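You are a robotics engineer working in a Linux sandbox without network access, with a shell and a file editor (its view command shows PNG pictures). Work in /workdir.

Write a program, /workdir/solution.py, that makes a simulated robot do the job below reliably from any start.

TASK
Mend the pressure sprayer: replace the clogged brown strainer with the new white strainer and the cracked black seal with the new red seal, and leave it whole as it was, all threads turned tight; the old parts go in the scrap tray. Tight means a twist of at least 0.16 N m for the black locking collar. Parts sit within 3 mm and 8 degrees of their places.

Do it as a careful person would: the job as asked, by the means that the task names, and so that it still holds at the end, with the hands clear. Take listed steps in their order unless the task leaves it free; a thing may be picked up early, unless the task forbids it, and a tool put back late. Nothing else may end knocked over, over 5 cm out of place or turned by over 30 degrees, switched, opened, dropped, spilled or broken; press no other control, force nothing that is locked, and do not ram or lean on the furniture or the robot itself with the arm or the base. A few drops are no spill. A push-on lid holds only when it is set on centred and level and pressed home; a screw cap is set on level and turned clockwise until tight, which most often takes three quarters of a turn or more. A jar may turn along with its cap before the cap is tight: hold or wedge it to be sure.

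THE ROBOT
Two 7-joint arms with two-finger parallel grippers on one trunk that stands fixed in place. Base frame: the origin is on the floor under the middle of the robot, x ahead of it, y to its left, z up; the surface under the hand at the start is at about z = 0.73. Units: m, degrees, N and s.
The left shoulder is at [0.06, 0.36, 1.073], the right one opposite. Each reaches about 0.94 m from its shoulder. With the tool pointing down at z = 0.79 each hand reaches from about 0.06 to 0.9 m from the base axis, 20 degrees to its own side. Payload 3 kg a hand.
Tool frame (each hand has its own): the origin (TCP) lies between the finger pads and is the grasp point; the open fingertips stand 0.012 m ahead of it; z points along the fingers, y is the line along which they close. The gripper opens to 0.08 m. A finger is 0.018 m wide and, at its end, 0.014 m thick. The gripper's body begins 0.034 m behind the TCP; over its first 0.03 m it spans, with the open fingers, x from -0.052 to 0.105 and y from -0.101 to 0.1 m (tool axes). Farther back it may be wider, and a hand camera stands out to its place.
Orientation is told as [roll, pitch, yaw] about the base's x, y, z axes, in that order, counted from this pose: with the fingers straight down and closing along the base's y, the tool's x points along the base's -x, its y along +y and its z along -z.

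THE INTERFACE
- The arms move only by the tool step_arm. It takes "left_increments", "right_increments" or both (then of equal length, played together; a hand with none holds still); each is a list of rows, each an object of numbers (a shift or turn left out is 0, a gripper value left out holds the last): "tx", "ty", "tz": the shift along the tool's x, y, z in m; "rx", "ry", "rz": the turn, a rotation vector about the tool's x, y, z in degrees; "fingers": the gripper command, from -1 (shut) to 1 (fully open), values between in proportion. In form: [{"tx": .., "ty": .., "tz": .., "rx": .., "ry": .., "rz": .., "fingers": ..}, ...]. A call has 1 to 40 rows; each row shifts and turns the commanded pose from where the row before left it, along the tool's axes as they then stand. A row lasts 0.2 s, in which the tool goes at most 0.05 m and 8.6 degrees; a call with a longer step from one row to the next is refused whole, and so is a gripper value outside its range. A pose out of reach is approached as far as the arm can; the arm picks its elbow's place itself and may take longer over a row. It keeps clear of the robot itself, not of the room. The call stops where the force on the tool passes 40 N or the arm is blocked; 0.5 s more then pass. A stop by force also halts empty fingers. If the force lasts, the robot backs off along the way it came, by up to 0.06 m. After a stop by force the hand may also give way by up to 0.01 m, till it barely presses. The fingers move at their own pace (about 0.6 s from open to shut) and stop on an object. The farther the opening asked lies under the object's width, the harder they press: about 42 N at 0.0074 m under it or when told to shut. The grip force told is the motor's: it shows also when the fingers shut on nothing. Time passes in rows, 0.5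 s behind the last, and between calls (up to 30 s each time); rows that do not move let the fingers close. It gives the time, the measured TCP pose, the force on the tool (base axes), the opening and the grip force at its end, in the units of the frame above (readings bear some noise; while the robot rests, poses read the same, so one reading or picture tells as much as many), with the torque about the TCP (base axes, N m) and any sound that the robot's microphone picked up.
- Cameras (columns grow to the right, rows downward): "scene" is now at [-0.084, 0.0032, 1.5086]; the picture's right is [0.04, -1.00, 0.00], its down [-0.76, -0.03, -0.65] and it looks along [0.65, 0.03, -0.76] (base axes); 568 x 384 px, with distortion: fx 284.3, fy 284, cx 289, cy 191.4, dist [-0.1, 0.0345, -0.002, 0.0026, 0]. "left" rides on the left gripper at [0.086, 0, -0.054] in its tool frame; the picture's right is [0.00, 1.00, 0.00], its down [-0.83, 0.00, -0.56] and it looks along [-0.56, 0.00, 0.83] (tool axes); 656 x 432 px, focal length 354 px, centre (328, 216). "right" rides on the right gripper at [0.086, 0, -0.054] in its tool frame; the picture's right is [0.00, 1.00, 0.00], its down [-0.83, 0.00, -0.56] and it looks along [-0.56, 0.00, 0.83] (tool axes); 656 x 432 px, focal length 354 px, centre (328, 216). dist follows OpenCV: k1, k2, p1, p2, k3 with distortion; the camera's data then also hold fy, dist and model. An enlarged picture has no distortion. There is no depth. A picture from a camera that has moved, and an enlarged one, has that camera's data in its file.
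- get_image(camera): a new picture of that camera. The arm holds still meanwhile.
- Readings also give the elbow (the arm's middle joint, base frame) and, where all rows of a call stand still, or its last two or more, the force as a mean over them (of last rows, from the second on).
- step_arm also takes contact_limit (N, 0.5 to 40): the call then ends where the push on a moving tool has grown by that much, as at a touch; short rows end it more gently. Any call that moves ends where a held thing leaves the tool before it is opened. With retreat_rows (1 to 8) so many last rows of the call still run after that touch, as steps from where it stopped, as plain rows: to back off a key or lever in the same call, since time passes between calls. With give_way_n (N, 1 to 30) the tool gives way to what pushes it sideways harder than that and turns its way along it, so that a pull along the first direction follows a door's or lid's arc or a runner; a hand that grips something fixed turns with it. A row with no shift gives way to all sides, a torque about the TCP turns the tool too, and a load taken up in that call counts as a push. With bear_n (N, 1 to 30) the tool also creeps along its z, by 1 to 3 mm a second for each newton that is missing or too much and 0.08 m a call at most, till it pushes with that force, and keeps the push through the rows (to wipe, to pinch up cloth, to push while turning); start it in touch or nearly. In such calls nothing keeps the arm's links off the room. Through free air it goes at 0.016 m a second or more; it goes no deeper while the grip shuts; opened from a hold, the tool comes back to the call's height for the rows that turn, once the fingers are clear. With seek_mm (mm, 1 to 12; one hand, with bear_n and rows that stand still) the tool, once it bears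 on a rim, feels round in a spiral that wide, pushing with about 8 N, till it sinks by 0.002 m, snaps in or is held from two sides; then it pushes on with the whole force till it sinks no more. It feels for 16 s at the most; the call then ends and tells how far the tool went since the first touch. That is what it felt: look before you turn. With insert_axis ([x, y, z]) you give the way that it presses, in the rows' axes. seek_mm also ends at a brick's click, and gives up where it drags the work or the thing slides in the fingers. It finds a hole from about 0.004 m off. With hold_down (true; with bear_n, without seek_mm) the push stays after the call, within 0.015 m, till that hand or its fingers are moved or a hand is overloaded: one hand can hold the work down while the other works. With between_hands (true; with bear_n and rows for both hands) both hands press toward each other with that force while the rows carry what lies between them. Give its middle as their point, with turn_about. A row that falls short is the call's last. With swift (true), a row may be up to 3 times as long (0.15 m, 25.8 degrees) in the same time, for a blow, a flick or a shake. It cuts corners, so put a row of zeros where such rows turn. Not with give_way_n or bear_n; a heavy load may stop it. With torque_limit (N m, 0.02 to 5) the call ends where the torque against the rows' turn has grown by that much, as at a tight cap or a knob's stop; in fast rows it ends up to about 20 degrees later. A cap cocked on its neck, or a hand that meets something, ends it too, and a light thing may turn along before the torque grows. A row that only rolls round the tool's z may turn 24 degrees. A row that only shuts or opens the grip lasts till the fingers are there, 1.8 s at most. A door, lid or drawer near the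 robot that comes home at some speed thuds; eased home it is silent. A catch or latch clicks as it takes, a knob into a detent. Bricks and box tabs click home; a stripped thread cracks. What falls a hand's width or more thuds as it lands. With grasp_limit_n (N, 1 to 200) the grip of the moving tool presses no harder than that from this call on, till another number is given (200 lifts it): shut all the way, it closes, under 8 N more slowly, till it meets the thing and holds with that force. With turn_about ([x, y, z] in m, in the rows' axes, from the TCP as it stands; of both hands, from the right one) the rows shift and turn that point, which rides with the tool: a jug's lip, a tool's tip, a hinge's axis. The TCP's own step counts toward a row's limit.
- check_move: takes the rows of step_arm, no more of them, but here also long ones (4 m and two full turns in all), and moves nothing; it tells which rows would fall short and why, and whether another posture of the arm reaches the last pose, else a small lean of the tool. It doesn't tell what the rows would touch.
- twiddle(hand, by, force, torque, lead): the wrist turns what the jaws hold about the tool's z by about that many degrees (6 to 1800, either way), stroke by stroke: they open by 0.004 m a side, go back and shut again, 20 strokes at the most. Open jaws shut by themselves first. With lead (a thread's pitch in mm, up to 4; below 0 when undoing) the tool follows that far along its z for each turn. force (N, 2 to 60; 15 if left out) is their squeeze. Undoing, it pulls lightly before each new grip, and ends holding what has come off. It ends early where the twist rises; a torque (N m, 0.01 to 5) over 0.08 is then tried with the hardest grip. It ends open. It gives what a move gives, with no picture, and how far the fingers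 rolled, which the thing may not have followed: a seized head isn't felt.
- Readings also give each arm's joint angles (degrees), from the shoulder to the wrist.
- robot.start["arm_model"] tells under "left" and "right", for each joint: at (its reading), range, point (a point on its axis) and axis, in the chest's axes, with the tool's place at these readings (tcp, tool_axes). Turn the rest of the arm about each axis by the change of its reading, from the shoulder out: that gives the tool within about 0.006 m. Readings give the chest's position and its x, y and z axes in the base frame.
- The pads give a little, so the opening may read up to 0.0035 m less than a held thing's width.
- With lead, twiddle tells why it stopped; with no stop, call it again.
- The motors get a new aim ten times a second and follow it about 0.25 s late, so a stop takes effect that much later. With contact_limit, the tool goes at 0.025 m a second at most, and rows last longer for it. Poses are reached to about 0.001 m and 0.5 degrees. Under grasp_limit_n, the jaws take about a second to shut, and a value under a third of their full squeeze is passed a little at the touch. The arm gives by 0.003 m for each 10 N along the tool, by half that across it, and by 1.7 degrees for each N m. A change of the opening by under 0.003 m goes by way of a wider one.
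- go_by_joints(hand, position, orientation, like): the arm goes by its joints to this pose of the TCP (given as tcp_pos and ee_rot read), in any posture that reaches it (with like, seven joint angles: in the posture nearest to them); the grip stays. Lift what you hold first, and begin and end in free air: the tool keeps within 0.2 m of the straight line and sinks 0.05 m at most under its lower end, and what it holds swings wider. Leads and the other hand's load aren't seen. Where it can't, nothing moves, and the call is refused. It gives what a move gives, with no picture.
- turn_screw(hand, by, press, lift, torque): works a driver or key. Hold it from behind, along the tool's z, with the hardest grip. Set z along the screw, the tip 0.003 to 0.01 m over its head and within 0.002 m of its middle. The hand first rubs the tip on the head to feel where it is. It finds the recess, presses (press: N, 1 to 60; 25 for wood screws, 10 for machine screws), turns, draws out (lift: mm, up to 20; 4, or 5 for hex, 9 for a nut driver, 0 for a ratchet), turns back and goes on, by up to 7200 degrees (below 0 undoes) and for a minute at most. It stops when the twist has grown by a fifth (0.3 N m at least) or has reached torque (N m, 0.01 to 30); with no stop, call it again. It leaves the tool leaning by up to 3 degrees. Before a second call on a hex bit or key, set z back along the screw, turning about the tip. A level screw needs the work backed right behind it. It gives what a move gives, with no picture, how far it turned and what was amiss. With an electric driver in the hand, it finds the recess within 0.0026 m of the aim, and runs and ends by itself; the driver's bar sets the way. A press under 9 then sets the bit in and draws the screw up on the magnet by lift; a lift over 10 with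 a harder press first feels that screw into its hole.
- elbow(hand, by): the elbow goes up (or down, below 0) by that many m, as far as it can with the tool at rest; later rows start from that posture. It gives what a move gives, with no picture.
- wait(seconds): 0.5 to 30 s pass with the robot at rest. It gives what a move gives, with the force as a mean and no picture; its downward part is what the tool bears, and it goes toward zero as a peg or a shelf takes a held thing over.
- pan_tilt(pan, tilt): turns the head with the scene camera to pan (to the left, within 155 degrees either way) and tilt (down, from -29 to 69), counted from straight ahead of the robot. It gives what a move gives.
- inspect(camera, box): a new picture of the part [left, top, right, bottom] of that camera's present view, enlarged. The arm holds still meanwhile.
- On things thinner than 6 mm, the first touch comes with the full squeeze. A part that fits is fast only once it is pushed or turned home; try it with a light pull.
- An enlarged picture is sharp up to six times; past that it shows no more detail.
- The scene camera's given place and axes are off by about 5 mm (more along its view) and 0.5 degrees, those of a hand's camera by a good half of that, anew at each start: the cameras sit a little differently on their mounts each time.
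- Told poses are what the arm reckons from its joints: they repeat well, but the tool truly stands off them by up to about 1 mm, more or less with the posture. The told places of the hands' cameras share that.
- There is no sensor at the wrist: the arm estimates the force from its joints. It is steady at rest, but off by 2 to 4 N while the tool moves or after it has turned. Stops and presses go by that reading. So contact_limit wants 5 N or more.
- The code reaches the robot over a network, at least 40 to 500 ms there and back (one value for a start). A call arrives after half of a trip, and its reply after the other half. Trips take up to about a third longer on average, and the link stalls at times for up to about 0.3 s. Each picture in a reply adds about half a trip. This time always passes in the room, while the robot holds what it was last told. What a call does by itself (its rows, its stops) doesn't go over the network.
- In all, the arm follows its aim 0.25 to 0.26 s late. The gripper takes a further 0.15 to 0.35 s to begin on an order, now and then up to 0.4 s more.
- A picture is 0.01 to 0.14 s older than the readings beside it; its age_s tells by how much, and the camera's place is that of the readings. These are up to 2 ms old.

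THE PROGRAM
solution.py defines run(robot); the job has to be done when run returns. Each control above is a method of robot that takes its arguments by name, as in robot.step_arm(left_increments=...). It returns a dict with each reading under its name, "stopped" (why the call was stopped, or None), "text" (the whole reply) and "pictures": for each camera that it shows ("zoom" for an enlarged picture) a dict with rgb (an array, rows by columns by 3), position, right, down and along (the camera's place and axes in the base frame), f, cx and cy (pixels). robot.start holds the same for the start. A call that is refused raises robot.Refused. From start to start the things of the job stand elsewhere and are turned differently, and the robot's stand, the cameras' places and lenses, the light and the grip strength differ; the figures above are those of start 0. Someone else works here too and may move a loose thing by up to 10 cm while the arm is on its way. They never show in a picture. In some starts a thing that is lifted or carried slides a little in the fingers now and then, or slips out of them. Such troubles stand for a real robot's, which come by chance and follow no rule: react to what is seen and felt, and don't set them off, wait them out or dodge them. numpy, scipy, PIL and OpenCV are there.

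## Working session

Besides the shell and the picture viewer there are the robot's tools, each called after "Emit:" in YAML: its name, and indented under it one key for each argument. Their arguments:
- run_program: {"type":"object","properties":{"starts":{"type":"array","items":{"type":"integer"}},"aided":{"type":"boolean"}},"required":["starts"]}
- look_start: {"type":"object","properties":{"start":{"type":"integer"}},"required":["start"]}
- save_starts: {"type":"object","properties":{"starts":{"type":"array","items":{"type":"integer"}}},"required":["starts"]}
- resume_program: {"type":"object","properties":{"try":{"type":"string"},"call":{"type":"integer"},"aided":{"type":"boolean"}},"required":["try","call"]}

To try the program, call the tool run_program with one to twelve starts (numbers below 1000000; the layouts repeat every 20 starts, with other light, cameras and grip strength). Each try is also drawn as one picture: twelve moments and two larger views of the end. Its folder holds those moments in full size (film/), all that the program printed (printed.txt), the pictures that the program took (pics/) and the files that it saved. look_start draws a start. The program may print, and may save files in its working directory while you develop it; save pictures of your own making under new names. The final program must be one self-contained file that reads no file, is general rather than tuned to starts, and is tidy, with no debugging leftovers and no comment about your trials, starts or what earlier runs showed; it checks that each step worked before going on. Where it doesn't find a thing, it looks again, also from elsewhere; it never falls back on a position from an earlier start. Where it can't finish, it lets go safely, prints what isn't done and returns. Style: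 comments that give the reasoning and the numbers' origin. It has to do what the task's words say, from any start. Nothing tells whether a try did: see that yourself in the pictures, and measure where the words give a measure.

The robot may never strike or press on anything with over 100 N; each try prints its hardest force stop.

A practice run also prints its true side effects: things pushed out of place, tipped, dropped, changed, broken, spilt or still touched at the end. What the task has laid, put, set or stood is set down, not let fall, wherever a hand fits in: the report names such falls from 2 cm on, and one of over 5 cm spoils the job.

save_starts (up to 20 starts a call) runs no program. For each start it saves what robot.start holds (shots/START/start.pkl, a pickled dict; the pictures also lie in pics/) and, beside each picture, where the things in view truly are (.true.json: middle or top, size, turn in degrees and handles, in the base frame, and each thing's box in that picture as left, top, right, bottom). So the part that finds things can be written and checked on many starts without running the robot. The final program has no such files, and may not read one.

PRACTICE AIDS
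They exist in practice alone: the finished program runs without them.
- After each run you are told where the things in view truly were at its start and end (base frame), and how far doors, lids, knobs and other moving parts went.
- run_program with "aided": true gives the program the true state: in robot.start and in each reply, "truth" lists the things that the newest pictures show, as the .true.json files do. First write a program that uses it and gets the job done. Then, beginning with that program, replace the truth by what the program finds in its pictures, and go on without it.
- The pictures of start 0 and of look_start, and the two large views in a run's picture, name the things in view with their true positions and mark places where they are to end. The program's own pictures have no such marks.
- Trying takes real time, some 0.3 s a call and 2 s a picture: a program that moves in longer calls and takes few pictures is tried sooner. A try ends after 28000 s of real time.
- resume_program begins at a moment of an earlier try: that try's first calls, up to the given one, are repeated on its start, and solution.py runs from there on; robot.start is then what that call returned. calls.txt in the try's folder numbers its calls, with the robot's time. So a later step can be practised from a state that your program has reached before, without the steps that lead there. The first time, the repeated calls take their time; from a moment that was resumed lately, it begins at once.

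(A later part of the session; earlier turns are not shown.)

```bash
cd /workdir && cat src/c_vision.py
```

```text
# ---------------------------------------------------------------------------- pictures

USUAL_GREEN = (100, 107, 83)    # the board's colour in warm room light; it serves until the board is found


def sample(image, pixels):
    """An image's values at (column, row) places of any shape, interpolated."""
    flat = pixels.reshape(-1, 2).astype(np.float32)
    count = len(flat)
    flat = np.pad(flat, ((0, -count % 1000 + 1000), (0, 0))).reshape(-1, 1000, 2)  # remap limits a side's length
    values = cv2.remap(image, flat, None, cv2.INTER_LINEAR, borderMode=cv2.BORDER_REPLICATE)
    return values.reshape(-1, *image.shape[2:])[:count].reshape(pixels.shape[:-1] + image.shape[2:])


def camera_of(picture):
    axes = np.column_stack([picture[k] for k in ("right", "down", "along")])
    return Pose(picture["position"], Rotation.from_matrix(axes).as_matrix())


class View:
    """A picture without distortion, with its camera (axes: right, down, along).

    `blinds` are boxes (pose, low corner, high corner) that block the sight, such as the fingers.
    `green` is the board's colour in this camera.
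    """

    def __init__(self, picture, camera=None, blinds=(), green=USUAL_GREEN):
        self.rgb = picture["rgb"]
        self.green = np.array(green, float)
        self.camera = camera or camera_of(picture)
        self.f = picture["f"]
        self.centre = np.array([picture["cx"], picture["cy"]]) - 0.5    # told from the pixels' corners
        self.blinds = list(blinds)
        # In logarithms an edge is as strong in the shade as in the light; the offset tames the grain.
        self.smooth = cv2.GaussianBlur(self.rgb.astype(np.float32), (0, 0), 0.8)
        self.log = np.log(self.smooth + 14)
        self.grains, self.masks = {}, {}

    def project(self, points):
        local = self.camera.to_local(points)
        return self.centre + self.f * local[..., :2] / np.maximum(local[..., 2:], 1e-3)

    def slopes(self, points):
        """How each point's pixel moves with the point (n x 2 x 3)."""
        local, axes = self.camera.to_local(points), self.camera.axes.T
        depth = local[:, 2, None, None]
        return self.f / depth * (axes[:2] - local[:, :2, None] / depth * axes[2])

    def scale(self, point):
        """Pixels per metre at a point."""
        return self.f / max(self.camera.to_local(point)[2], 0.02)

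    def on_plane(self, pixels, z):
        rays = np.c_[(np.atleast_2d(pixels) - self.centre) / self.f, np.ones(len(np.atleast_2d(pixels)))]
        rays = rays @ self.camera.axes.T
        return self.camera.foot + rays * (z - self.camera.foot[2]) / np.minimum(rays[:, 2:], -1e-3)

    def sees(self, points, others=()):
        """Which points lie in the picture and are hidden by no blind and none of the other solids."""
        pixels, (rows, columns) = self.project(points), self.rgb.shape[:2]
        seen = np.all((pixels > 2) & (pixels < [columns - 3, rows - 3]), axis=1)
        for pose, low, high in self.blinds:
            eye = pose.to_local(self.camera.foot)
            way = pose.to_local(points) - eye + 1e-12
            near, far = (low - eye) / way, (high - eye) / way
            enter, leave = np.minimum(near, far).max(axis=1), np.maximum(near, far).min(axis=1)
            seen &= ~((enter < leave) & (enter < 1) & (leave > 0))
        for shape, pose in others:
            seen &= ~shape.hides(pose.to_local(points), pose.to_local(self.camera.foot))
        return seen

    def outline(self, shape, pose, others=()):
        """A shape's visible edges: points, pixels and the edges' normals in the picture."""
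        points, directions = shape.edges(pose.to_local(self.camera.foot))
        points, directions = pose.to_world(points), directions @ pose.axes.T
        seen = self.sees(points, others)
        points, directions = points[seen], directions[seen]
        along = unit(np.einsum("nij,nj->ni", self.slopes(points), directions))
        return points, self.project(points), along[:, ::-1] * [1, -1]

    def mask(self, colour):
        """1 where the picture has one of the COLOURS, else 0."""
        if colour not in self.masks:
            image = np.log((cv2.GaussianBlur(self.smooth, (0, 0), 1) + 4) / (self.green + 4))
            values = np.dstack([image[..., 0] - image[..., 1], image[..., 1] - image[..., 2], image.mean(axis=2)])
            low, high = np.transpose(COLOURS[colour])
            self.masks[colour] = np.float32(((values > low) & (values < high)).all(axis=2))
        return self.masks[colour]

    def bare(self):
        """1 where the picture shows bare board or table; the seam between them and specks are closed."""
        mask = np.maximum(self.mask("board"), self.mask("table"))
        mask = cv2.morphologyEx(cv2.medianBlur(mask, 3), cv2.MORPH_OPEN, np.ones((5, 5)))
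        return cv2.morphologyEx(mask, cv2.MORPH_CLOSE, np.ones((5, 5)))

    def tinted(self, part, pose, others=()):
        """The points of a part's coloured surface that are in sight."""
        points = pose.to_world(part.tint[~part.shape.hides(part.tint, pose.to_local(self.camera.foot))])
        return points[self.sees(points, others)]

    def shifted(self, points, shifts):
        """The points' pixels under each of many small shifts (shifts x points x 2)."""
        return self.project(points) + (shifts @ self.slopes(points).reshape(-1, 3).T).reshape(len(shifts), -1, 2)

    def grain(self, blur):
        """The edges' directions as (cos, sin) of twice their angle, near 1 in length at any clear edge."""
        blur = 2 ** (round(2 * np.log2(max(blur, 0.7))) / 2)
        if blur not in self.grains:
            image = cv2.GaussianBlur(self.log, (0, 0), 0.6 * blur)
            gx, gy = (cv2.Sobel(image, cv2.CV_32F, i, 1 - i) / 8 for i in (1, 0))
            xx, yy, xy = (gx * gx).mean(2), (gy * gy).mean(2), (gx * gy).mean(2)
            floor = (0.03 / np.hypot(0.6 * blur, 1)) ** 2      # a step of some 8 % counts half
            self.grains[blur] = np.float32(np.dstack([xx - yy, 2 * xy]) / (xx + yy + floor)[..., None])
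        return self.grains[blur]

    def nearest_edges(self, pixels, normals, reach):
        """How far along each normal the picture's edge lies (pixels), and how clear it is (0..1)."""
        reach = max(reach, 1.5)
        steps = np.arange(-np.ceil(2 * reach) - 3, np.ceil(2 * reach) + 4) / 2
        line = pixels[:, None] + steps[:, None] * normals[:, None]
        beside = normals[:, None, ::-1] * [1, -1]
        strips = np.array([sample(self.smooth, line + k * beside) for k in (-2, 0, 2)])
        strips /= strips.mean(axis=(0, 2), keepdims=True) + 14      # logarithms would draw edges to their dark side
        profile = strips.mean(axis=0)
        slope = np.sqrt(((profile[:, 2:] - profile[:, :-2]) ** 2).mean(axis=2))
        askew = np.sqrt(((strips[2] - strips[0])[:, 2:-2] ** 2).mean(axis=2)) / 4
        before, peak, after, steps = slope[:, :-2], slope[:, 1:-1], slope[:, 2:], steps[2:-2]
        clear = peak ** 2 / (peak ** 2 + 0.02 ** 2 + (2 * askew) ** 2)
        clear *= (peak >= before) & (peak > after)
        best = np.argmax(clear * peak ** 0.3 * np.exp(-(steps / reach) ** 2), axis=1)
        before, peak, after, clear = (a[np.arange(len(a)), best] for a in (before, peak, after, clear))
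        fine = 0.25 * (after - before) / np.maximum(2 * peak - before - after, 1e-9)
        return steps[best] + np.clip(fine, -0.5, 0.5), clear


def match(views, shape, pose, shifts, blur, others=()):
    """For each shift of a pose, how well the shape's edges run with the pictures' (0: chance, 1: all)."""
    total, count = np.zeros(len(shifts)), 20            # few edges in sight prove little
    for view in views:
        points, pixels, normals = view.outline(shape, pose, others)
        if len(points):
            # One point in each 4 mm of the picture, or a rim seen edge-on would count many times over.
            scale = view.scale(points[0])
            _, spread = np.unique(np.round(pixels / (4 * MM * scale)) @ [1, 1e4], return_index=True)
            points, (nx, ny) = points[spread], normals[spread].T
            grain = sample(view.grain(blur * scale), view.shifted(points, shifts))
            total += grain.reshape(len(shifts), -1) @ np.c_[nx * nx - ny * ny, 2 * nx * ny].ravel()
            count += len(points)
    return total / count


def lattice(reach, step):
    """Shifts that fill a box of the given half sizes."""
    lines = [np.arange(-int(r / step), int(r / step) + 1) * step for r in reach]
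    return np.stack(np.meshgrid(*lines, indexing="ij"), axis=-1).reshape(-1, 3)


def best_first(found):
    """Items that begin with a score, the highest first."""
    return sorted(found, key=lambda item: -item[0])


def best_match(views, shape, poses, shifts, blur, others=()):
    """The best of all the poses with all the shifts, as (score, pose)."""
    found = []
    for pose in poses:
        scores = match(views, shape, pose, shifts, blur, others)
        found.append((scores.max(), pose.shifted(shifts[scores.argmax()])))
    return best_first(found)[0]


class Fit:
    """A shape's pose refined on the edges of one or more pictures.

    `shift` (m) and `turn` (degrees) tell how far the pose may be off along and about each of the
    `axes`; they hold it where the pictures leave it open. `share` is the part of the expected edges
    that was found, and `weight` the inverse covariance of the place.
    """

    def __init__(self, views, shape, pose, shift, turn, others=(), reach=2 * MM, axes=np.eye(3), grade=0.2 * MM):
        spread = np.r_[np.broadcast_to(shift, 3), np.radians(np.broadcast_to(turn, 3))]
        both = np.kron(np.eye(2), axes)
        prior = both @ np.diag(1 / np.maximum(spread, 1e-6) ** 2) @ both.T
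        moved = np.zeros(6)
        for width in np.r_[np.geomspace(reach, 2.5 * grade, 6), [2.5 * grade] * 2]:
            middle = pose.to_world(shape.middle)
            normal, pull, found, self.count = prior.copy(), -prior @ moved, 0.0, 0
            for view in views:
                points, pixels, normals = view.outline(shape, pose, others)
                if not len(points):
                    continue
                scale = view.scale(middle)
                misses, clear = view.nearest_edges(pixels, normals, width * scale)
                rows = np.einsum("ni,nij->nj", normals, view.slopes(points))
                rows = np.c_[rows, np.cross(points - middle, rows)]
                noise = np.hypot(0.3, grade * scale)
                # Neighbouring edge points err together, so each counts as a quarter of a reading.
                weights = clear / (1 + (misses / max(0.5 * width * scale, 0.7)) ** 2) ** 2 / (4 * noise ** 2)
                normal += rows.T @ (rows * weights[:, None])
                pull += rows.T @ (weights * misses)
                found += np.sum((clear > 0.4) & (np.abs(misses) < 2 * noise))
                self.count += len(points)
            step = np.linalg.solve(normal, pull)
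            moved += step
            pose = pose.turned(Rotation.from_rotvec(step[3:]).as_matrix(), middle).shifted(step[:3])
        self.pose, self.share = pose, found / max(self.count, 40)
        self.score = match(views, shape, pose, np.zeros((1, 3)), 3 * grade, others)[0]
        self.weight = np.linalg.inv(np.linalg.inv(normal)[:3, :3])


def tint_share(views, part, pose, others=()):
    """The share of a part's coloured surface that shows its colour."""
    shown = [sample(view.mask(part.colour), view.project(view.tinted(part, pose, others))) for view in views]
    return np.concatenate(shown).sum() / max(sum(map(len, shown)), 5)


def leanings(pose, about, degrees):
    """A pose, and the same leant to eight sides by each of the angles."""
    first, second = across(pose.up)
    sides = [np.cos(a) * first + np.sin(a) * second for a in np.arange(8) * np.pi / 4]
    return [pose] + [pose.turned(spin(side, lean), about) for lean in degrees for side in sides]


def recognise(views, part, guess, reach, leans, others=(), either_end=False):
    """A part's pose near a guess, or None where the pictures do not show that part there."""
    shape, found = part.shape, []
    middle = guess.to_world(shape.middle)
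    for flip in (0, 180) if either_end else (0,):
        poses = leanings(guess.turned(spin(guess.axes[:, 0], flip), middle), middle, leans)
        _, pose = best_match(views, shape, poses, lattice(reach, 2 * MM), 1.2 * MM, others)
        poses = leanings(pose, pose.to_world(shape.middle), [4])
        _, pose = best_match(views, shape, poses, lattice([2 * MM] * 3, MM), 0.6 * MM, others)
        fit = Fit(views, shape, pose, 3 * MM, 5, others)
        found.append((fit.score, fit))
    score, fit = best_first(found)[0]
    return fit.pose if score > 0.4 and fit.share > 0.45 and tint_share(views, part, fit.pose, others) > 0.4 else None
```

```bash
cd /workdir && cat src/d_hands.py
```

```text
# ---------------------------------------------------------------------------- the robot

FINGERS_DOWN = np.diag([-1.0, 1.0, -1.0])
FINGERTIP = 12 * MM             # ahead of the TCP
PAD = 9 * MM                    # half a side of the square pads, which end at the fingertips
PALM = 34 * MM                  # behind the TCP
WIDE_OPEN = 80 * MM
WHOLE = 10.0                    # a picture's size that asks for the camera's whole view


class Trouble(Exception):
    """A step cannot be finished."""


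class Mishap(Exception):
    """A try at a step went wrong, and another may work."""


def tool_axes(yaw):
    return spin(UP, yaw) @ FINGERS_DOWN


def grip_at(height, lean, turn):
    """The tool's pose in a part's axes, with the pads' middle at a height; at lean 0 it comes from the top."""
    axes = spin(UP, turn) @ spin(Y, lean) @ FINGERS_DOWN
    return Pose(UP * height - axes[:, 2] * (FINGERTIP - PAD), axes)


def top_grip(tips, lean, turn):
    """The same, given by the height that the pads' lowest corner reaches."""
    return grip_at(tips + PAD * (np.cos(np.radians(lean)) + abs(np.sin(np.radians(lean)))), lean, turn)


def opening(radius):
    """The opening that leaves 9 mm on each side of a part."""
    return min(2 * (radius + 9 * MM), WIDE_OPEN)


def hand_boxes(width):
    """The hand as boxes in the tool's axes: four for the fingers, then body, camera, its plug and wrist."""
    half = width / MM / 2
    finger = [[(-9.5, half, -6), (9.5, half + 14, 12)], [(-11, half, -34), (11, half + 25, -6)]]
    mirrored = [[(a[0], -b[1], a[2]), (b[0], -a[1], b[2])] for a, b in finger]
    return np.array(finger + mirrored + [
        [(-23, -102, -60), (23, 102, -34)], [(-32, -102, -110), (32, 102, -60)], [(23, -15, -100), (106, 15, -40)],
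        [(-52, -22, -98), (-23, 22, -52)], [(-48, -48, -260), (48, 48, -110)]]) * MM


@functools.lru_cache(maxsize=None)
def hand_points(width):
    boxes = hand_boxes(width)
    return np.vstack([box_points(boxes[:4], 7 * MM), box_points(boxes[4:], 15 * MM)])


def enlarge(robot, name, whole, point, size):
    """A picture `size` m high around a point of a camera's whole view; enlarged ones have no distortion."""
    limits = np.array(whole.rgb.shape[1::-1], float)
    half = np.clip(size * whole.scale(point) / limits[1], 1 / 6, 1) * limits / 2    # sharp up to six times
    middle = np.clip(whole.project(point), half, limits - half)
    box = [round(float(v)) for v in np.r_[middle - half, middle + half]]
    return robot.inspect(camera=name, box=box)["pictures"]["zoom"]


class Head:
    """The scene camera. It is off by some 15 mm at the table, so it only tells the hands where to look."""

    def __init__(self, robot):
        self.robot = robot
        self.whole = View(robot.start["pictures"]["scene"])
        self.green = USUAL_GREEN

    def turn(self, pan, tilt):
        self.robot.pan_tilt(pan=pan, tilt=tilt)
        self.whole = View(self.robot.get_image(camera="scene")["pictures"]["scene"])

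    def look(self, point, size):
        return View(enlarge(self.robot, "scene", self.whole, point, size), green=self.green)


class Arm:
    """An arm's joints, by the robot's own model.

    Left to itself the arm lets its elbow wander from move to move, as far as the wall. So for each
    long move the posture is worked out here, with the elbow straight up (the third joint at 0).
    """

    RADIUS = 52 * MM            # of the forearm

    def __init__(self, start, name, tool):
        model = start["arm_model"][name]
        chest = Pose(start["chest position"], np.transpose(start["chest axes"]))
        self.first_joints, self.first_tool = np.array(model["at"]), tool
        self.points, self.axes = chest.to_world(np.array(model["point"])), model["axis"] @ chest.axes.T
        self.bounds = np.transpose(model["range"]) + [[6], [-6]]
        self.bounds[0, 3] = 40              # off the stretched elbow, where short moves need wide swings
        # Toward the wrist the forearm bends to the robot's middle, along the sixth joint's axis.
        inward, back = -self.axes[5] * np.sign(self.axes[5, 1] * self.points[0, 1]), unit(self.points[3] - self.points[5])
        self.balls = self.points[5] + np.array([(0, 0), (40, 0), (80, 0), (70, 60), (50, 120), (0, 180)]) * MM @ [inward, back]
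        self.wall = -np.inf                 # its y, once the board is found

    def links(self, joints):
        """How the chest and each link stand against the start."""
        turns = Rotation.from_rotvec(self.axes * (joints - self.first_joints)[:, None], degrees=True).as_matrix()
        links = [Pose(np.zeros(3))]
        for turn, point in zip(turns, self.points):
            links.append(links[-1] @ Pose(point - turn @ point, turn))
        return links

    def forearm(self, joints):
        """The middles of the balls that make up the forearm's front half."""
        return self.links(joints)[5].to_world(self.balls)

    def posture(self, pose, guess):
        """The joint angles for a tool pose, or None. The elbow, 0.11 m in radius, keeps off the wall."""
        def misses(joints):
            links = self.links(joints)
            tool, elbow = links[-1] @ self.first_tool, links[3].to_world(self.points[3])
            return np.r_[(tool.foot - pose.foot) / (5 * MM), rotvec(tool.axes @ pose.axes.T),
                         min(elbow[1] - self.wall - 0.15, 0) / (5 * MM), 0.05 * joints[2]]

        guess = np.clip(guess, *self.bounds)
        joints = guess + least_squares(lambda change: misses(guess + change), np.zeros(7), x_scale=15,
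                                       bounds=self.bounds - guess, method="dogbox", max_nfev=20).x
        return joints if np.abs(misses(joints)[:-1]).max() < 0.3 and abs(joints[2]) < 35 else None


class Hand:
    """One arm with its gripper and camera.

    `aim` is the commanded pose and `pose` the measured one; `part` is what it holds, and `grip`
    that part's pose in the tool's axes. `offset` makes up for this arm's error of reckoning.
    """

    def __init__(self, robot, name):
        self.robot, self.name = robot, name
        self.side = 1 if name == "left" else -1
        self.offset = np.zeros(3)
        self.part = self.grip = None
        self.read(robot.start)
        self.aim, self.held_width = self.pose, 0.0
        self.arm = Arm(robot.start, name, self.pose)
        self.shoulder = self.arm.points[1]
        self.lens = robot.start["pictures"][name]
        self.mount = self.pose.inverse() @ camera_of(self.lens)
        self.green = USUAL_GREEN
        # Out of the other arm's way and of the scene camera's sight of the board.
        self.home = Pose(self.shoulder + [0.27, 0.01 * self.side, 0.09], tool_axes(-60 * self.side))

    def read(self, reply):
        turn = Rotation.from_euler("xyz", reply[self.name + "_ee_rot"], degrees=True).as_matrix()
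        self.pose = Pose(reply[self.name + "_tcp_pos"] + self.offset, turn @ FINGERS_DOWN)
        self.width = reply[self.name + "_gripper_width"]
        self.stopped = reply["stopped"] or ""
        return reply

    def bearing(self, point):
        """The yaw at which the camera is on the shoulder's side of a point."""
        reach = point - self.shoulder
        return np.degrees(np.arctan2(reach[1], reach[0]))

    def easy_yaw(self, point):
        """The yaw at which the last joint (-209 to 119 degrees, mirrored on the left) is mid-range."""
        return self.bearing(point) - 45 * self.side

    def angles(self, pose):
        """A pose's tilt and yaw, counted so that no way between two poses crosses the last joint's stop."""
        tilt = swing(-UP, pose.up)
        easy = self.easy_yaw(pose.foot)
        yaw = rotvec(tilt.T @ pose.axes @ FINGERS_DOWN)[2]
        return np.r_[rotvec(tilt)[:2], (yaw - easy + 180) % 360 - 180 + easy]

    def twist(self, pose):
        """About how far the last joint is from mid-range at a pose."""
        return abs(self.angles(pose)[2] - self.easy_yaw(pose.foot))

    def roll_to(self, pose):
        return abs(self.angles(pose)[2] - self.angles(self.aim)[2])

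    def wrist(self, pose):
        """The wrist's middle: by the arm's model 0.207 m behind the TCP and 0.088 m to the shoulder's side."""
        behind = pose.at(-0.207)
        inward = self.shoulder - behind
        return behind + 0.088 * unit(inward - pose.up * (inward @ pose.up))

    def may_reach(self, pose):
        """A quick guess: upper arm and forearm span 0.72 m, and the last joint has 164 degrees each way."""
        return np.linalg.norm(self.wrist(pose) - self.shoulder) < 0.705 and self.twist(pose) < 145

    def posture(self, pose):
        bearing, yaw = -self.side * self.bearing(pose.foot), -self.side * self.angles(pose)[2]     # the left is mirrored
        return self.arm.posture(pose, [bearing, 0, 0, 110, 0, 70, bearing - yaw])

    def fly(self, goal):
        """Go through free air by the joints, into the posture with the elbow up."""
        joints = self.posture(goal)
        if joints is None:
            raise Mishap(f"the {self.name} arm does not reach that far")
        orientation = Rotation.from_matrix(goal.axes @ FINGERS_DOWN).as_euler("xyz", degrees=True)
        try:
            self.read(self.robot.go_by_joints(hand=self.name, position=(goal.foot - self.offset).tolist(),
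                                              orientation=orientation.tolist(), like=joints.tolist()))
        except self.robot.Refused as refusal:
            raise Mishap(f"the {self.name} arm finds no way ({refusal})") from refusal
        self.aim = self.pose if self.stopped else goal
        self.mind_part()
        if self.stopped:
            raise Mishap(f"the {self.name} arm was held up on its way")

    def rows(self, poses, pace, turn=8.4, roll=20):
        """The rows from the aim through the poses; each goes `pace` m and `turn` (or, rolling, `roll`) degrees at most."""
        rows, last = [], self.aim
        for goal in poses:
            start, way = last.foot, goal.foot - last.foot
            first = self.angles(last)
            change = self.angles(goal) - first
            only_rolls = np.abs(np.r_[change[:2], np.cross(way, goal.up)]).max() < 1e-8 and np.linalg.norm(way) < PITCH
            turned = np.linalg.norm(change[:2]) + abs(change[2])
            count = int(np.ceil(max(np.linalg.norm(way) / pace, turned / (roll if only_rolls else turn)) - 1e-6))
            for share in np.arange(1, count + 1) / max(count, 1):
                *tilt, yaw = first + change * share
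                tilt = Rotation.from_rotvec([*tilt, 0], degrees=True).as_matrix()
                pose = Pose(start + way * share, tilt @ tool_axes(yaw))
                step = last.inverse() @ pose
                numbers = np.round(np.r_[step.foot, rotvec(step.axes)], 7).tolist()
                rows.append(dict(zip(("tx", "ty", "tz", "rx", "ry", "rz"), numbers)))
                last = pose
        return rows

    def play(self, rows, **options):
        """Run rows; False if they were stopped or fell short."""
        for first in range(0, len(rows), 40):
            reply = self.read(self.robot.step_arm(**{self.name + "_increments": rows[first:first + 40]}, **options))
            if self.stopped or "out of reach" in reply["text"]:
                return False
        return True

    def move(self, *poses, pace=0.045, roll=20, **options):
        """Go straight from pose to pose; False if the hand did not get there."""
        start = self.aim
        arrived = self.play(self.rows(poses, pace, roll=roll), **options)
        self.aim = poses[-1] if arrived else self.pose
        if not arrived and "row's line" in self.stopped:        # a touch leaves the aim on its line
            way = unit(poses[-1].foot - start.foot)
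            self.aim = start.shifted(way * (way @ (self.pose.foot - start.foot)))
        self.mind_part()
        return arrived

    def go(self, *poses, **options):
        """A move that has to arrive."""
        if not self.move(*poses, **options):
            raise Mishap(f"the {self.name} hand was held up on its way")

    def feel(self, way, limit=8, slow=6 * MM):
        """Shift until a touch; gives the length left over. The last `slow` m go at 10 mm a second."""
        goal = self.aim.shifted(way)
        length = np.linalg.norm(way)
        if length <= slow or self.move(goal.shifted(-unit(way) * slow), pace=5 * MM, contact_limit=limit):
            self.move(goal, pace=2 * MM, contact_limit=limit)
        return unit(way) @ (goal.foot - self.pose.foot)

    def rest(self, seconds=0.5):
        """Let the arm settle. Counting the next move from where it truly is takes out the servos' lag."""
        self.read(self.robot.wait(seconds=seconds))
        self.aim = self.pose
        self.mind_part()

    def mind_part(self):
        if self.part and ("left the tool" in self.stopped or self.width < self.held_width - 12 * MM):
            name, self.part = self.part.name, None
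            raise Mishap(f"the {name} slipped out of the fingers")

    def open(self, width=WIDE_OPEN):
        self.play([{"fingers": 2 * min(float(width) / WIDE_OPEN, 1.0) - 1}])

    def shut(self, radius, squeeze=25):
        """Close the fingers; False unless they stop at that radius (the pads give up to 3.5 mm)."""
        self.play([{"fingers": -1}], grasp_limit_n=squeeze)
        return -4 * MM < self.width - 2 * radius < 3 * MM

    def hold(self, part, pose):
        """Note that the fingers hold a part, which is at that pose now."""
        self.part, self.grip, self.held_width = part, self.pose.inverse() @ pose, self.width
        self.grip.foot[1] -= self.grip.at(-self.grip.foot @ self.grip.up)[1]       # the fingers have centred it
        part.pose = None

    def release(self):
        """Let go of the part where it is."""
        self.part.pose, self.part = self.pose @ self.grip, None
        self.open(self.width + 14 * MM)

    def resting(self, axes, spot):
        """The tool's pose nearest to `axes` in which the held part would rest on a spot."""
        shape, up = self.part.shape, axes @ self.grip.up
        axes = swing(up, max((a[:, 2] for a in self.part.attitudes), key=lambda rest: rest @ up)) @ axes
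        held = Pose(np.zeros(3), axes) @ self.grip
        return Pose(spot - at_height(held.to_world(shape.middle), shape.lowest(held)), axes)

    def look(self, point, size):
        """An enlarged view around a point. The camera is placed by the tool's pose and the calibrated mount."""
        self.rest()
        camera = self.pose @ self.mount
        fingers = [(self.pose, low - MM, high + MM) for low, high in hand_boxes(self.width)[:4]]
        return View(enlarge(self.robot, self.name, View(self.lens, camera), point, size), camera, fingers, self.green)

    def check_grip(self, view, others=()):
        """Measure the held part anew: it may have slid down, or pivoted between the pads."""
        shape, held = self.part.shape, self.pose @ self.grip
        poses = [held.turned(spin(self.pose.axes[:, 1], a), self.pose.foot) for a in range(-15, 16, 3)]
        shifts = lattice((4 * MM, 0, 8 * MM), MM) @ self.pose.axes.T - 5 * MM * self.pose.up * self.pose.up[2]
        _, held = best_match([view], shape, poses, shifts, 0.7 * MM, others)
        fit = Fit([view], shape, held, (2 * MM, 0.5 * MM, 2 * MM), 3, others, axes=self.pose.axes)
        if fit.share > 0.4:
            self.grip = self.pose.inverse() @ fit.pose
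```

```bash
cd /workdir && cat src/e_bench.py dev/aid.py
```

```text
# ---------------------------------------------------------------------------- the work place

class Bench:
    """What is known of the work place: the board with the tank, the tray and the parts."""

    def __init__(self, board, parts):
        self.board, self.parts = board, parts
        self.tray = None

    @property
    def neck(self):
        """The middle of the neck's rim."""
        return Pose(self.board.at(NECK_HEIGHT))

    @property
    def stand(self):
        return Pose(self.board.to_world(STAND_PLACE))

    def seat(self, part):
        return self.neck.shifted(UP * part.seat)

    def stack(self):
        """The parts on the tank, from below."""
        return [p for p in self.parts if p.pose and apart(p.pose.foot, self.neck.foot) < 15 * MM]

    def on_board(self, points, margin=0.0):
        local = self.board.to_local(points)[..., :2]
        return np.all((local > BOARD_CORNERS[0, :2] * MM + margin) & (local < BOARD_CORNERS[2, :2] * MM - margin), axis=-1)

    def in_tray(self, points):
        if not self.tray:
            return np.zeros(points.shape[:-1], bool)
        return np.all(np.abs(self.tray.to_local(points)[..., :2]) < TRAY_BOXES[0, 1, :2], axis=-1)

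    def floor(self, points):
        """The height of the table, the board or the tray's floor under points."""
        return (self.board.foot[2] - BOARD_THICKNESS * ~self.on_board(points)
                + TRAY_BOXES[0, 1, 2] * self.in_tray(points))

    def solids(self, without=None):
        """The things that may hide a part."""
        parts = [(p.shape, p.pose) for p in self.parts if p.pose and p is not without]
        return [(TANK, self.neck), (STAND, self.stand)] + parts

    def green_in(self, view):
        """The board's colour in a view: that of the greener places where the board should be."""
        points = self.board.to_world(lattice((0.13, 0.3, 0), 0.01))
        points = points[view.sees(points, self.solids())]
        if len(points) < 300:
            return view.green
        colours = sample(view.smooth, view.project(points))
        greenness = colours[:, 1] / (colours[:, 0] + 1)
        return np.median(colours[greenness > np.percentile(greenness, 60)], axis=0)

    def see_tray(self, view):
        """Look for the tray near where it was, or all over the board: a rim with no bare floor inside it."""
        tile, bare, found = 0.08, view.bare(), []
        shifts = lattice((tile / 2, tile / 2, 0), 3 * MM)
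        inside = lattice((0.081, 0.051, 0), 0.01) + TRAY.middle
        if self.tray:
            guesses = [self.tray.turned(spin(UP, a), self.tray.foot) for a in (-5, 0, 5)]
        else:
            places = self.board.to_world(lattice((0.17, 0.33, 0), tile))
            guesses = [Pose(place, spin(UP, a)) for place in places[view.sees(places)] for a in range(0, 180, 5)]
        for guess in guesses:
            scores = match([view], TRAY, guess, shifts, 2.5 * MM)
            scores -= sample(bare, view.shifted(guess.to_world(inside), shifts)).mean(axis=1)
            found.append((scores.max(), guess.shifted(shifts[scores.argmax()])))
        self.tray = None
        poses = [pose.turned(spin(UP, a), pose.foot) for score, pose in best_first(found)[:3] if score > 0
                 for a in range(-3, 4)]
        if poses:
            _, pose = best_match([view], TRAY, poses, lattice((4 * MM, 4 * MM, 0), MM), MM)
            fit = Fit([view], TRAY, pose, (5 * MM, 5 * MM, 0.5 * MM), (0, 0, 5), self.solids(), grade=0.6 * MM)
            self.tray = fit.pose if fit.share * fit.count > 0.55 * len(TRAY.lines[0]) else None
        return self.tray is not None

    def spot(self, view, part, attitudes):
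        """Where a view may show a part at rest, as (score, pose).

        Tile by tile, each attitude is tried at the places where the part's colour shows. Bare floor
        around a find raises its score, which sets real parts apart from those printed on the leaflet.
        """
        shape, tile, found = part.shape, 0.06, []
        mask, bare = view.mask(part.colour), view.bare()
        shifts = lattice((tile / 2, tile / 2, 0), 3 * MM)
        around = np.array([spin(UP, a) @ X for a in range(0, 360, 15)]) * (shape.height / 2 + shape.radius)
        poses = [Pose(-axes @ shape.middle, axes) for axes in attitudes]
        poses = [pose.shifted(-UP * shape.lowest(pose)) for pose in poses]
        tints = np.array([pose.to_world(part.tint[::len(part.tint) // 12]) for pose in poses])
        centres = self.board.foot + lattice((0.37, 0.61, 0), tile)
        centres[:, 2] = self.floor(centres)
        for centre in centres[view.sees(centres)]:
            shown = sample(mask, view.shifted(centre + tints.reshape(-1, 3), shifts))
            fitting = shown.reshape(len(shifts), *tints.shape[:2]).mean(axis=2).T > 0.5
            tried = [best_match([view], shape, [pose.shifted(centre)], shifts[fits], 2 * MM)
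                     for pose, fits in zip(poses, fitting) if fits.any()]
            for score, pose in sorted(tried, key=lambda item: -item[0])[:2]:
                if score > 0.2:
                    pose = Fit([view], shape, pose, 3 * MM, 5, reach=4 * MM).pose
                    score = match([view], shape, pose, np.zeros((1, 3)), MM)[0]
                    score *= min(1.0, tint_share([view], part, pose) / 0.6)
                    found.append((score * (0.6 + 0.4 * sample(bare, view.project(pose.at(shape.height / 2) + around)).mean()), pose))
        return best_first(found)


class Room:
    """The free room around a point.

    A ray that ends on bare board or table has met nothing, and above it all is taken to be free.
    What no ray has cleared counts as filled, so things need not be known to be avoided.
    """

    CELL = 5 * MM
    REACH = 0.3                 # a leaning hand with its wrist

    def __init__(self, bench, views, centre, without=None):
        cells = centre + lattice((self.REACH + MM, self.REACH + MM, 0), self.CELL)
        size = (round(np.sqrt(len(cells))),) * 2
        cells[:, 2] = bench.board.foot[2]
        self.corner = cells[0]
        # Short of the board the table ends, so no ray can clear that side; only the robot is there.
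        tops = np.where(bench.board.to_local(cells)[:, 0] < BOARD_CORNERS[0, 0] * MM, 0, TALLEST)
        for view in views:
            bare = view.bare()
            for level in np.arange(0, TALLEST, 2 * self.CELL):
                unknown = np.flatnonzero(tops > level)
                points = cells[unknown] + UP * level
                tops[unknown[view.sees(points) & (sample(bare, view.project(points)) > 0.5)]] = level
        # Known things enter with their true heights; the slivers left around them are no things.
        known = [bench.board.to_world(box_points(FIXTURES, 4 * MM))]
        known += [bench.tray.to_world(box_points(TRAY_BOXES, 4 * MM))] if bench.tray else []
        known += [pose.to_world(shape.skin(spacing=3 * MM)) for shape, pose in bench.solids(without)]
        heights = self.relief(np.vstack(known), size)
        covered = heights > -1
        if without and without.pose:
            covered |= self.relief(without.pose.to_world(without.shape.skin(spacing=3 * MM)), size) > -1
        covered = ndimage.binary_dilation(ndimage.binary_fill_holes(covered))
        tops = ndimage.grey_opening(np.where(covered, 0, tops.reshape(size)), 2)
        self.tops = np.maximum(self.slope_leaflet(tops, bench.board.to_local(cells).reshape(*size, 3)), heights)
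        filled = np.arange(0, TALLEST + 0.1, self.CELL) < self.tops[..., None] + self.CELL / 2
        filled &= self.tops[..., None] > self.CELL      # the floor itself is minded by its exact height
        self.distance = (ndimage.distance_transform_edt(~filled) - 0.5) * self.CELL

    @staticmethod
    def slope_leaflet(tops, cells):
        """No ray clears the room over the leaflet, the one wide thing behind the board; but it leans back by 27 degrees."""
        behind = (cells[..., 0] > 0.1) & (np.abs(cells[..., 1]) < 0.45)
        wide = ndimage.binary_opening(behind & (tops >= TALLEST), np.ones((14, 14)))
        if wide.sum() > 600:
            depths = [cells @ spin(UP, facing) @ X for facing in range(-35, 36)]
            depth = min((d - d[wide].min() for d in depths), key=lambda d: d[wide].mean())      # from its front edge
            wide = ndimage.binary_dilation(wide, iterations=2)
            tops[wide] = np.minimum(tops[wide], 0.015 + 2.1 * np.maximum(depth[wide], 0))
        return tops

    def relief(self, points, size):
        """The highest of the points in each cell, or -1."""
        index = np.round((points - self.corner)[:, :2] / self.CELL).astype(int)
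        inside = np.all((index >= 0) & (index < size), axis=1)
        heights = np.full(size, -1.0)
        np.maximum.at(heights, tuple(index[inside].T), points[inside, 2] - self.corner[2])
        return heights

    def clearance(self, points):
        """The least distance from the points to anything that stands on the floor."""
        return ndimage.map_coordinates(self.distance, ((points - self.corner) / self.CELL).T, order=1, mode="nearest").min()




# ---- dev helpers
import pickle, time as _time, sys as _sys
LOG=open('log.txt','w')
def fmt(x):
    if isinstance(x,np.ndarray): return '['+' '.join('%.1f'%v for v in x)+']'
    return '%.2f'%x if isinstance(x,(float,np.floating)) else str(x)
def log(*a):
    print('#%d %.0fs'%(SPY.n,SPY.t),*map(fmt,a),file=LOG,flush=True)
TRACK=[]
class Spy:
    def __init__(s,r):
        global SPY; SPY=s
        s.r=r; s.start=r.start; s.Refused=r.Refused; s.T={}; s.t=0; s.n=0; s.pic=0; s.fresh=set(); s.note(r.start); s.hook=None
    def note(s,x):
        s.fresh={t['name'] for t in x.get('truth') or []}
        for t in x.get('truth') or []:
            if 'centre' in t: s.T[t['name']]=t
        s.t=x.get('time_s',s.t); s.last=x
        if 'left_elbow' in x: TRACK.append([s.n,s.t]+[v for h in ('left','right') for k in ('_tcp_pos','_elbow','_joint angles') for v in x[h+k]])
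    def __getattr__(s,k):
        def f(**kw):
            s.n+=1
            if s.hook: kw=s.hook(k,kw) or kw
            x=getattr(s.r,k)(**kw); s.note(x)
            for p in (x.get('pictures') or {}).values(): p['seq']=s.pic; s.pic+=1
            L=[l[:130] for l in x['text'].split('\n') if l and not l.startswith(('left_','right_','time_s','chest','head pan','left joints allow','right joints allow','stops so far','every row','hardest press'))]
            if L and k not in ('inspect','get_image','wait'): log('     >',k,' | '.join(L).replace('the force on the tool changed by as much as was asked','TOUCH').split('; the commanded')[0])
            return x
        return f
NAMES={'old strainer':'brown strainer','new strainer':'white strainer','old seal':'black seal','new seal':'red seal','pump':'air pump','collar':'collar'}
def terr(part,pose):
    for n in SPY.fresh:
        if NAMES[part.name] in n and n in SPY.T: return 'err '+fmt((pose.to_world(part.shape.middle)-SPY.T[n]['centre'])/MM)+' ttilt %s'%SPY.T[n].get('tilt')
    return ''
REC=[]
def _p(p): return None if p is None else (p.foot.copy(),p.axes.copy())
def _v(v): return dict(seq=v.seq,cam=_p(v.camera),blinds=[(_p(a),b,c) for a,b,c in v.blinds],green=v.green)
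def _s(s): return next(k for k,v in globals().items() if v is s)
_vi=View.__init__
def vi(self,picture,*a,**k): _vi(self,picture,*a,**k); self.seq=picture.get('seq')
View.__init__=vi
_fi=Fit.__init__; LAST=[None]
def fi(self,views,shape,pose,shift,turn,others=(),*a,**k):
    _fi(self,views,shape,pose,shift,turn,others,*a,**k); f=_sys._getframe(1); who=f.f_code.co_name; LAST[0]=self
    if who=='spot': return
    REC.append(dict(who=who,n=SPY.n,views=[_v(v) for v in views],shape=_s(shape),guess=_p(pose),pose=_p(self.pose),share=self.share,score=self.score,others=[(_s(s),_p(p)) for s,p in others],
                    part=getattr(f.f_locals.get('part'),'name',None),first=_p(f.f_locals.get('guess')),truth={n:SPY.T[n] for n in SPY.fresh if n in SPY.T}))
    if who not in ('recognise','check_grip'): log('   fit r%d'%(len(REC)-1),who,_s(shape),self.share,(self.pose.foot-JOB.bench.neck.foot)/MM,'tilt',angle(self.pose.up,UP))
Fit.__init__=fi
_rec=recognise
def recognise(views,part,guess,reach,leans=(),others=(),**k):
    n=len(REC); r=_rec(views,part,guess,reach,leans,others,**k); i=max(range(n,len(REC)),key=lambda i:REC[i]['score']); F=REC[i]; p=Pose(*F['pose'])
    log('   rec r%d'%i,_sys._getframe(1).f_code.co_name,part.name,'OK' if r else 'NO',F['share'],'sc',*[x['score'] for x in REC[n:]],'tint',float(tint_share(views,part,p,others)),(p.foot-JOB.bench.neck.foot)/MM,'tilt',angle(p.up,UP),terr(part,p)); return r
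_cg=Hand.check_grip
def cg(self,*a,**k):
    g=self.grip; r=_cg(self,*a,**k); log('   grip r%d'%(len(REC)-1),self.part.name,LAST[0].share,self.grip.foot/MM,'was',g.foot/MM,'lean',np.degrees(self.grip.up[:2]),terr(self.part,self.pose@self.grip)); return r
Hand.check_grip=cg
def trace(cls,name,after=None):
    f=getattr(cls,name)
    def g(self,*a,**k):
        if not after: log(name,*[x.name for x in a if hasattr(x,'name')])
        try: r=f(self,*a,**k)
        except (Mishap,Trouble) as e:
            if not getattr(e,'seen',0): e.seen=1; log('!!!',type(e).__name__,e)
            raise
        if after: log('  ',name,*after(self,r,*a))
        return r
    setattr(cls,name,g)
for n in ('find','find_tray','pick_up','hand_over','put_down','lower_into','lift_off','unscrew','tighten','scrap','install','take_off_collar','take_out_pump','clear_hands'): trace(Job,n)
trace(Hand,'feel',lambda h,r,*a:(np.linalg.norm(a[0])/MM,'left',r/MM,'off',(h.pose.foot-h.aim.foot)/MM,'F',np.array(SPY.last[h.name+'_ft_force'])))
trace(Hand,'shut',lambda h,r,*a:(h.name,r,h.width/MM))
trace(Job,'calibrate',lambda j,r,h:(h.name,r/MM,h.mount.foot/MM))
trace(Job,'turn_collar',lambda j,r,h,s,d,t:(d,'turned',h.angles(h.pose)[2]-h.angles(s)[2],'M',SPY.last[h.name+'_wrist_torque'][2],'F',np.array(SPY.last[h.name+'_ft_force'])))
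def _ch(j,r,h,room,*a):
    REC.append(dict(who='room',views=[_v(v) for v in room.views],board=_p(j.bench.board),tray=_p(j.bench.tray),parts=[_p(p.pose) for p in j.bench.parts],tops=np.float16(room.tops),corner=room.corner,pts=r[1].to_world(r[2]).astype('float32') if r else None))
    return ('r%d'%(len(REC)-1),h.name)+(('cost',r[0]/MM,'clear',room.clearance(r[1].to_world(r[2]))/MM,h.angles(r[1]),(r[1].foot-j.bench.board.foot)/MM) if r else ('NONE',))
trace(Job,'choose',_ch)
_ri=Room.__init__
def ri(self,bench,views,*a,**k): _ri(self,bench,views,*a,**k); self.views=views
Room.__init__=ri
_ji=Job.__init__
def ji(self,robot):
    global JOB; JOB=self; _ji(self,robot)
Job.__init__=ji
_run=run
def run(robot):
    spy=Spy(robot)
    if 'INJECT' in globals(): INJECT(spy)
    try: _run(spy)
    finally: log('end cpu',_time.process_time(),[l for l in spy.last['text'].split('\n') if 'hardest' in l]); pickle.dump(REC,open('rec.pkl','wb')); np.save('track.npy',np.array(TRACK))
```

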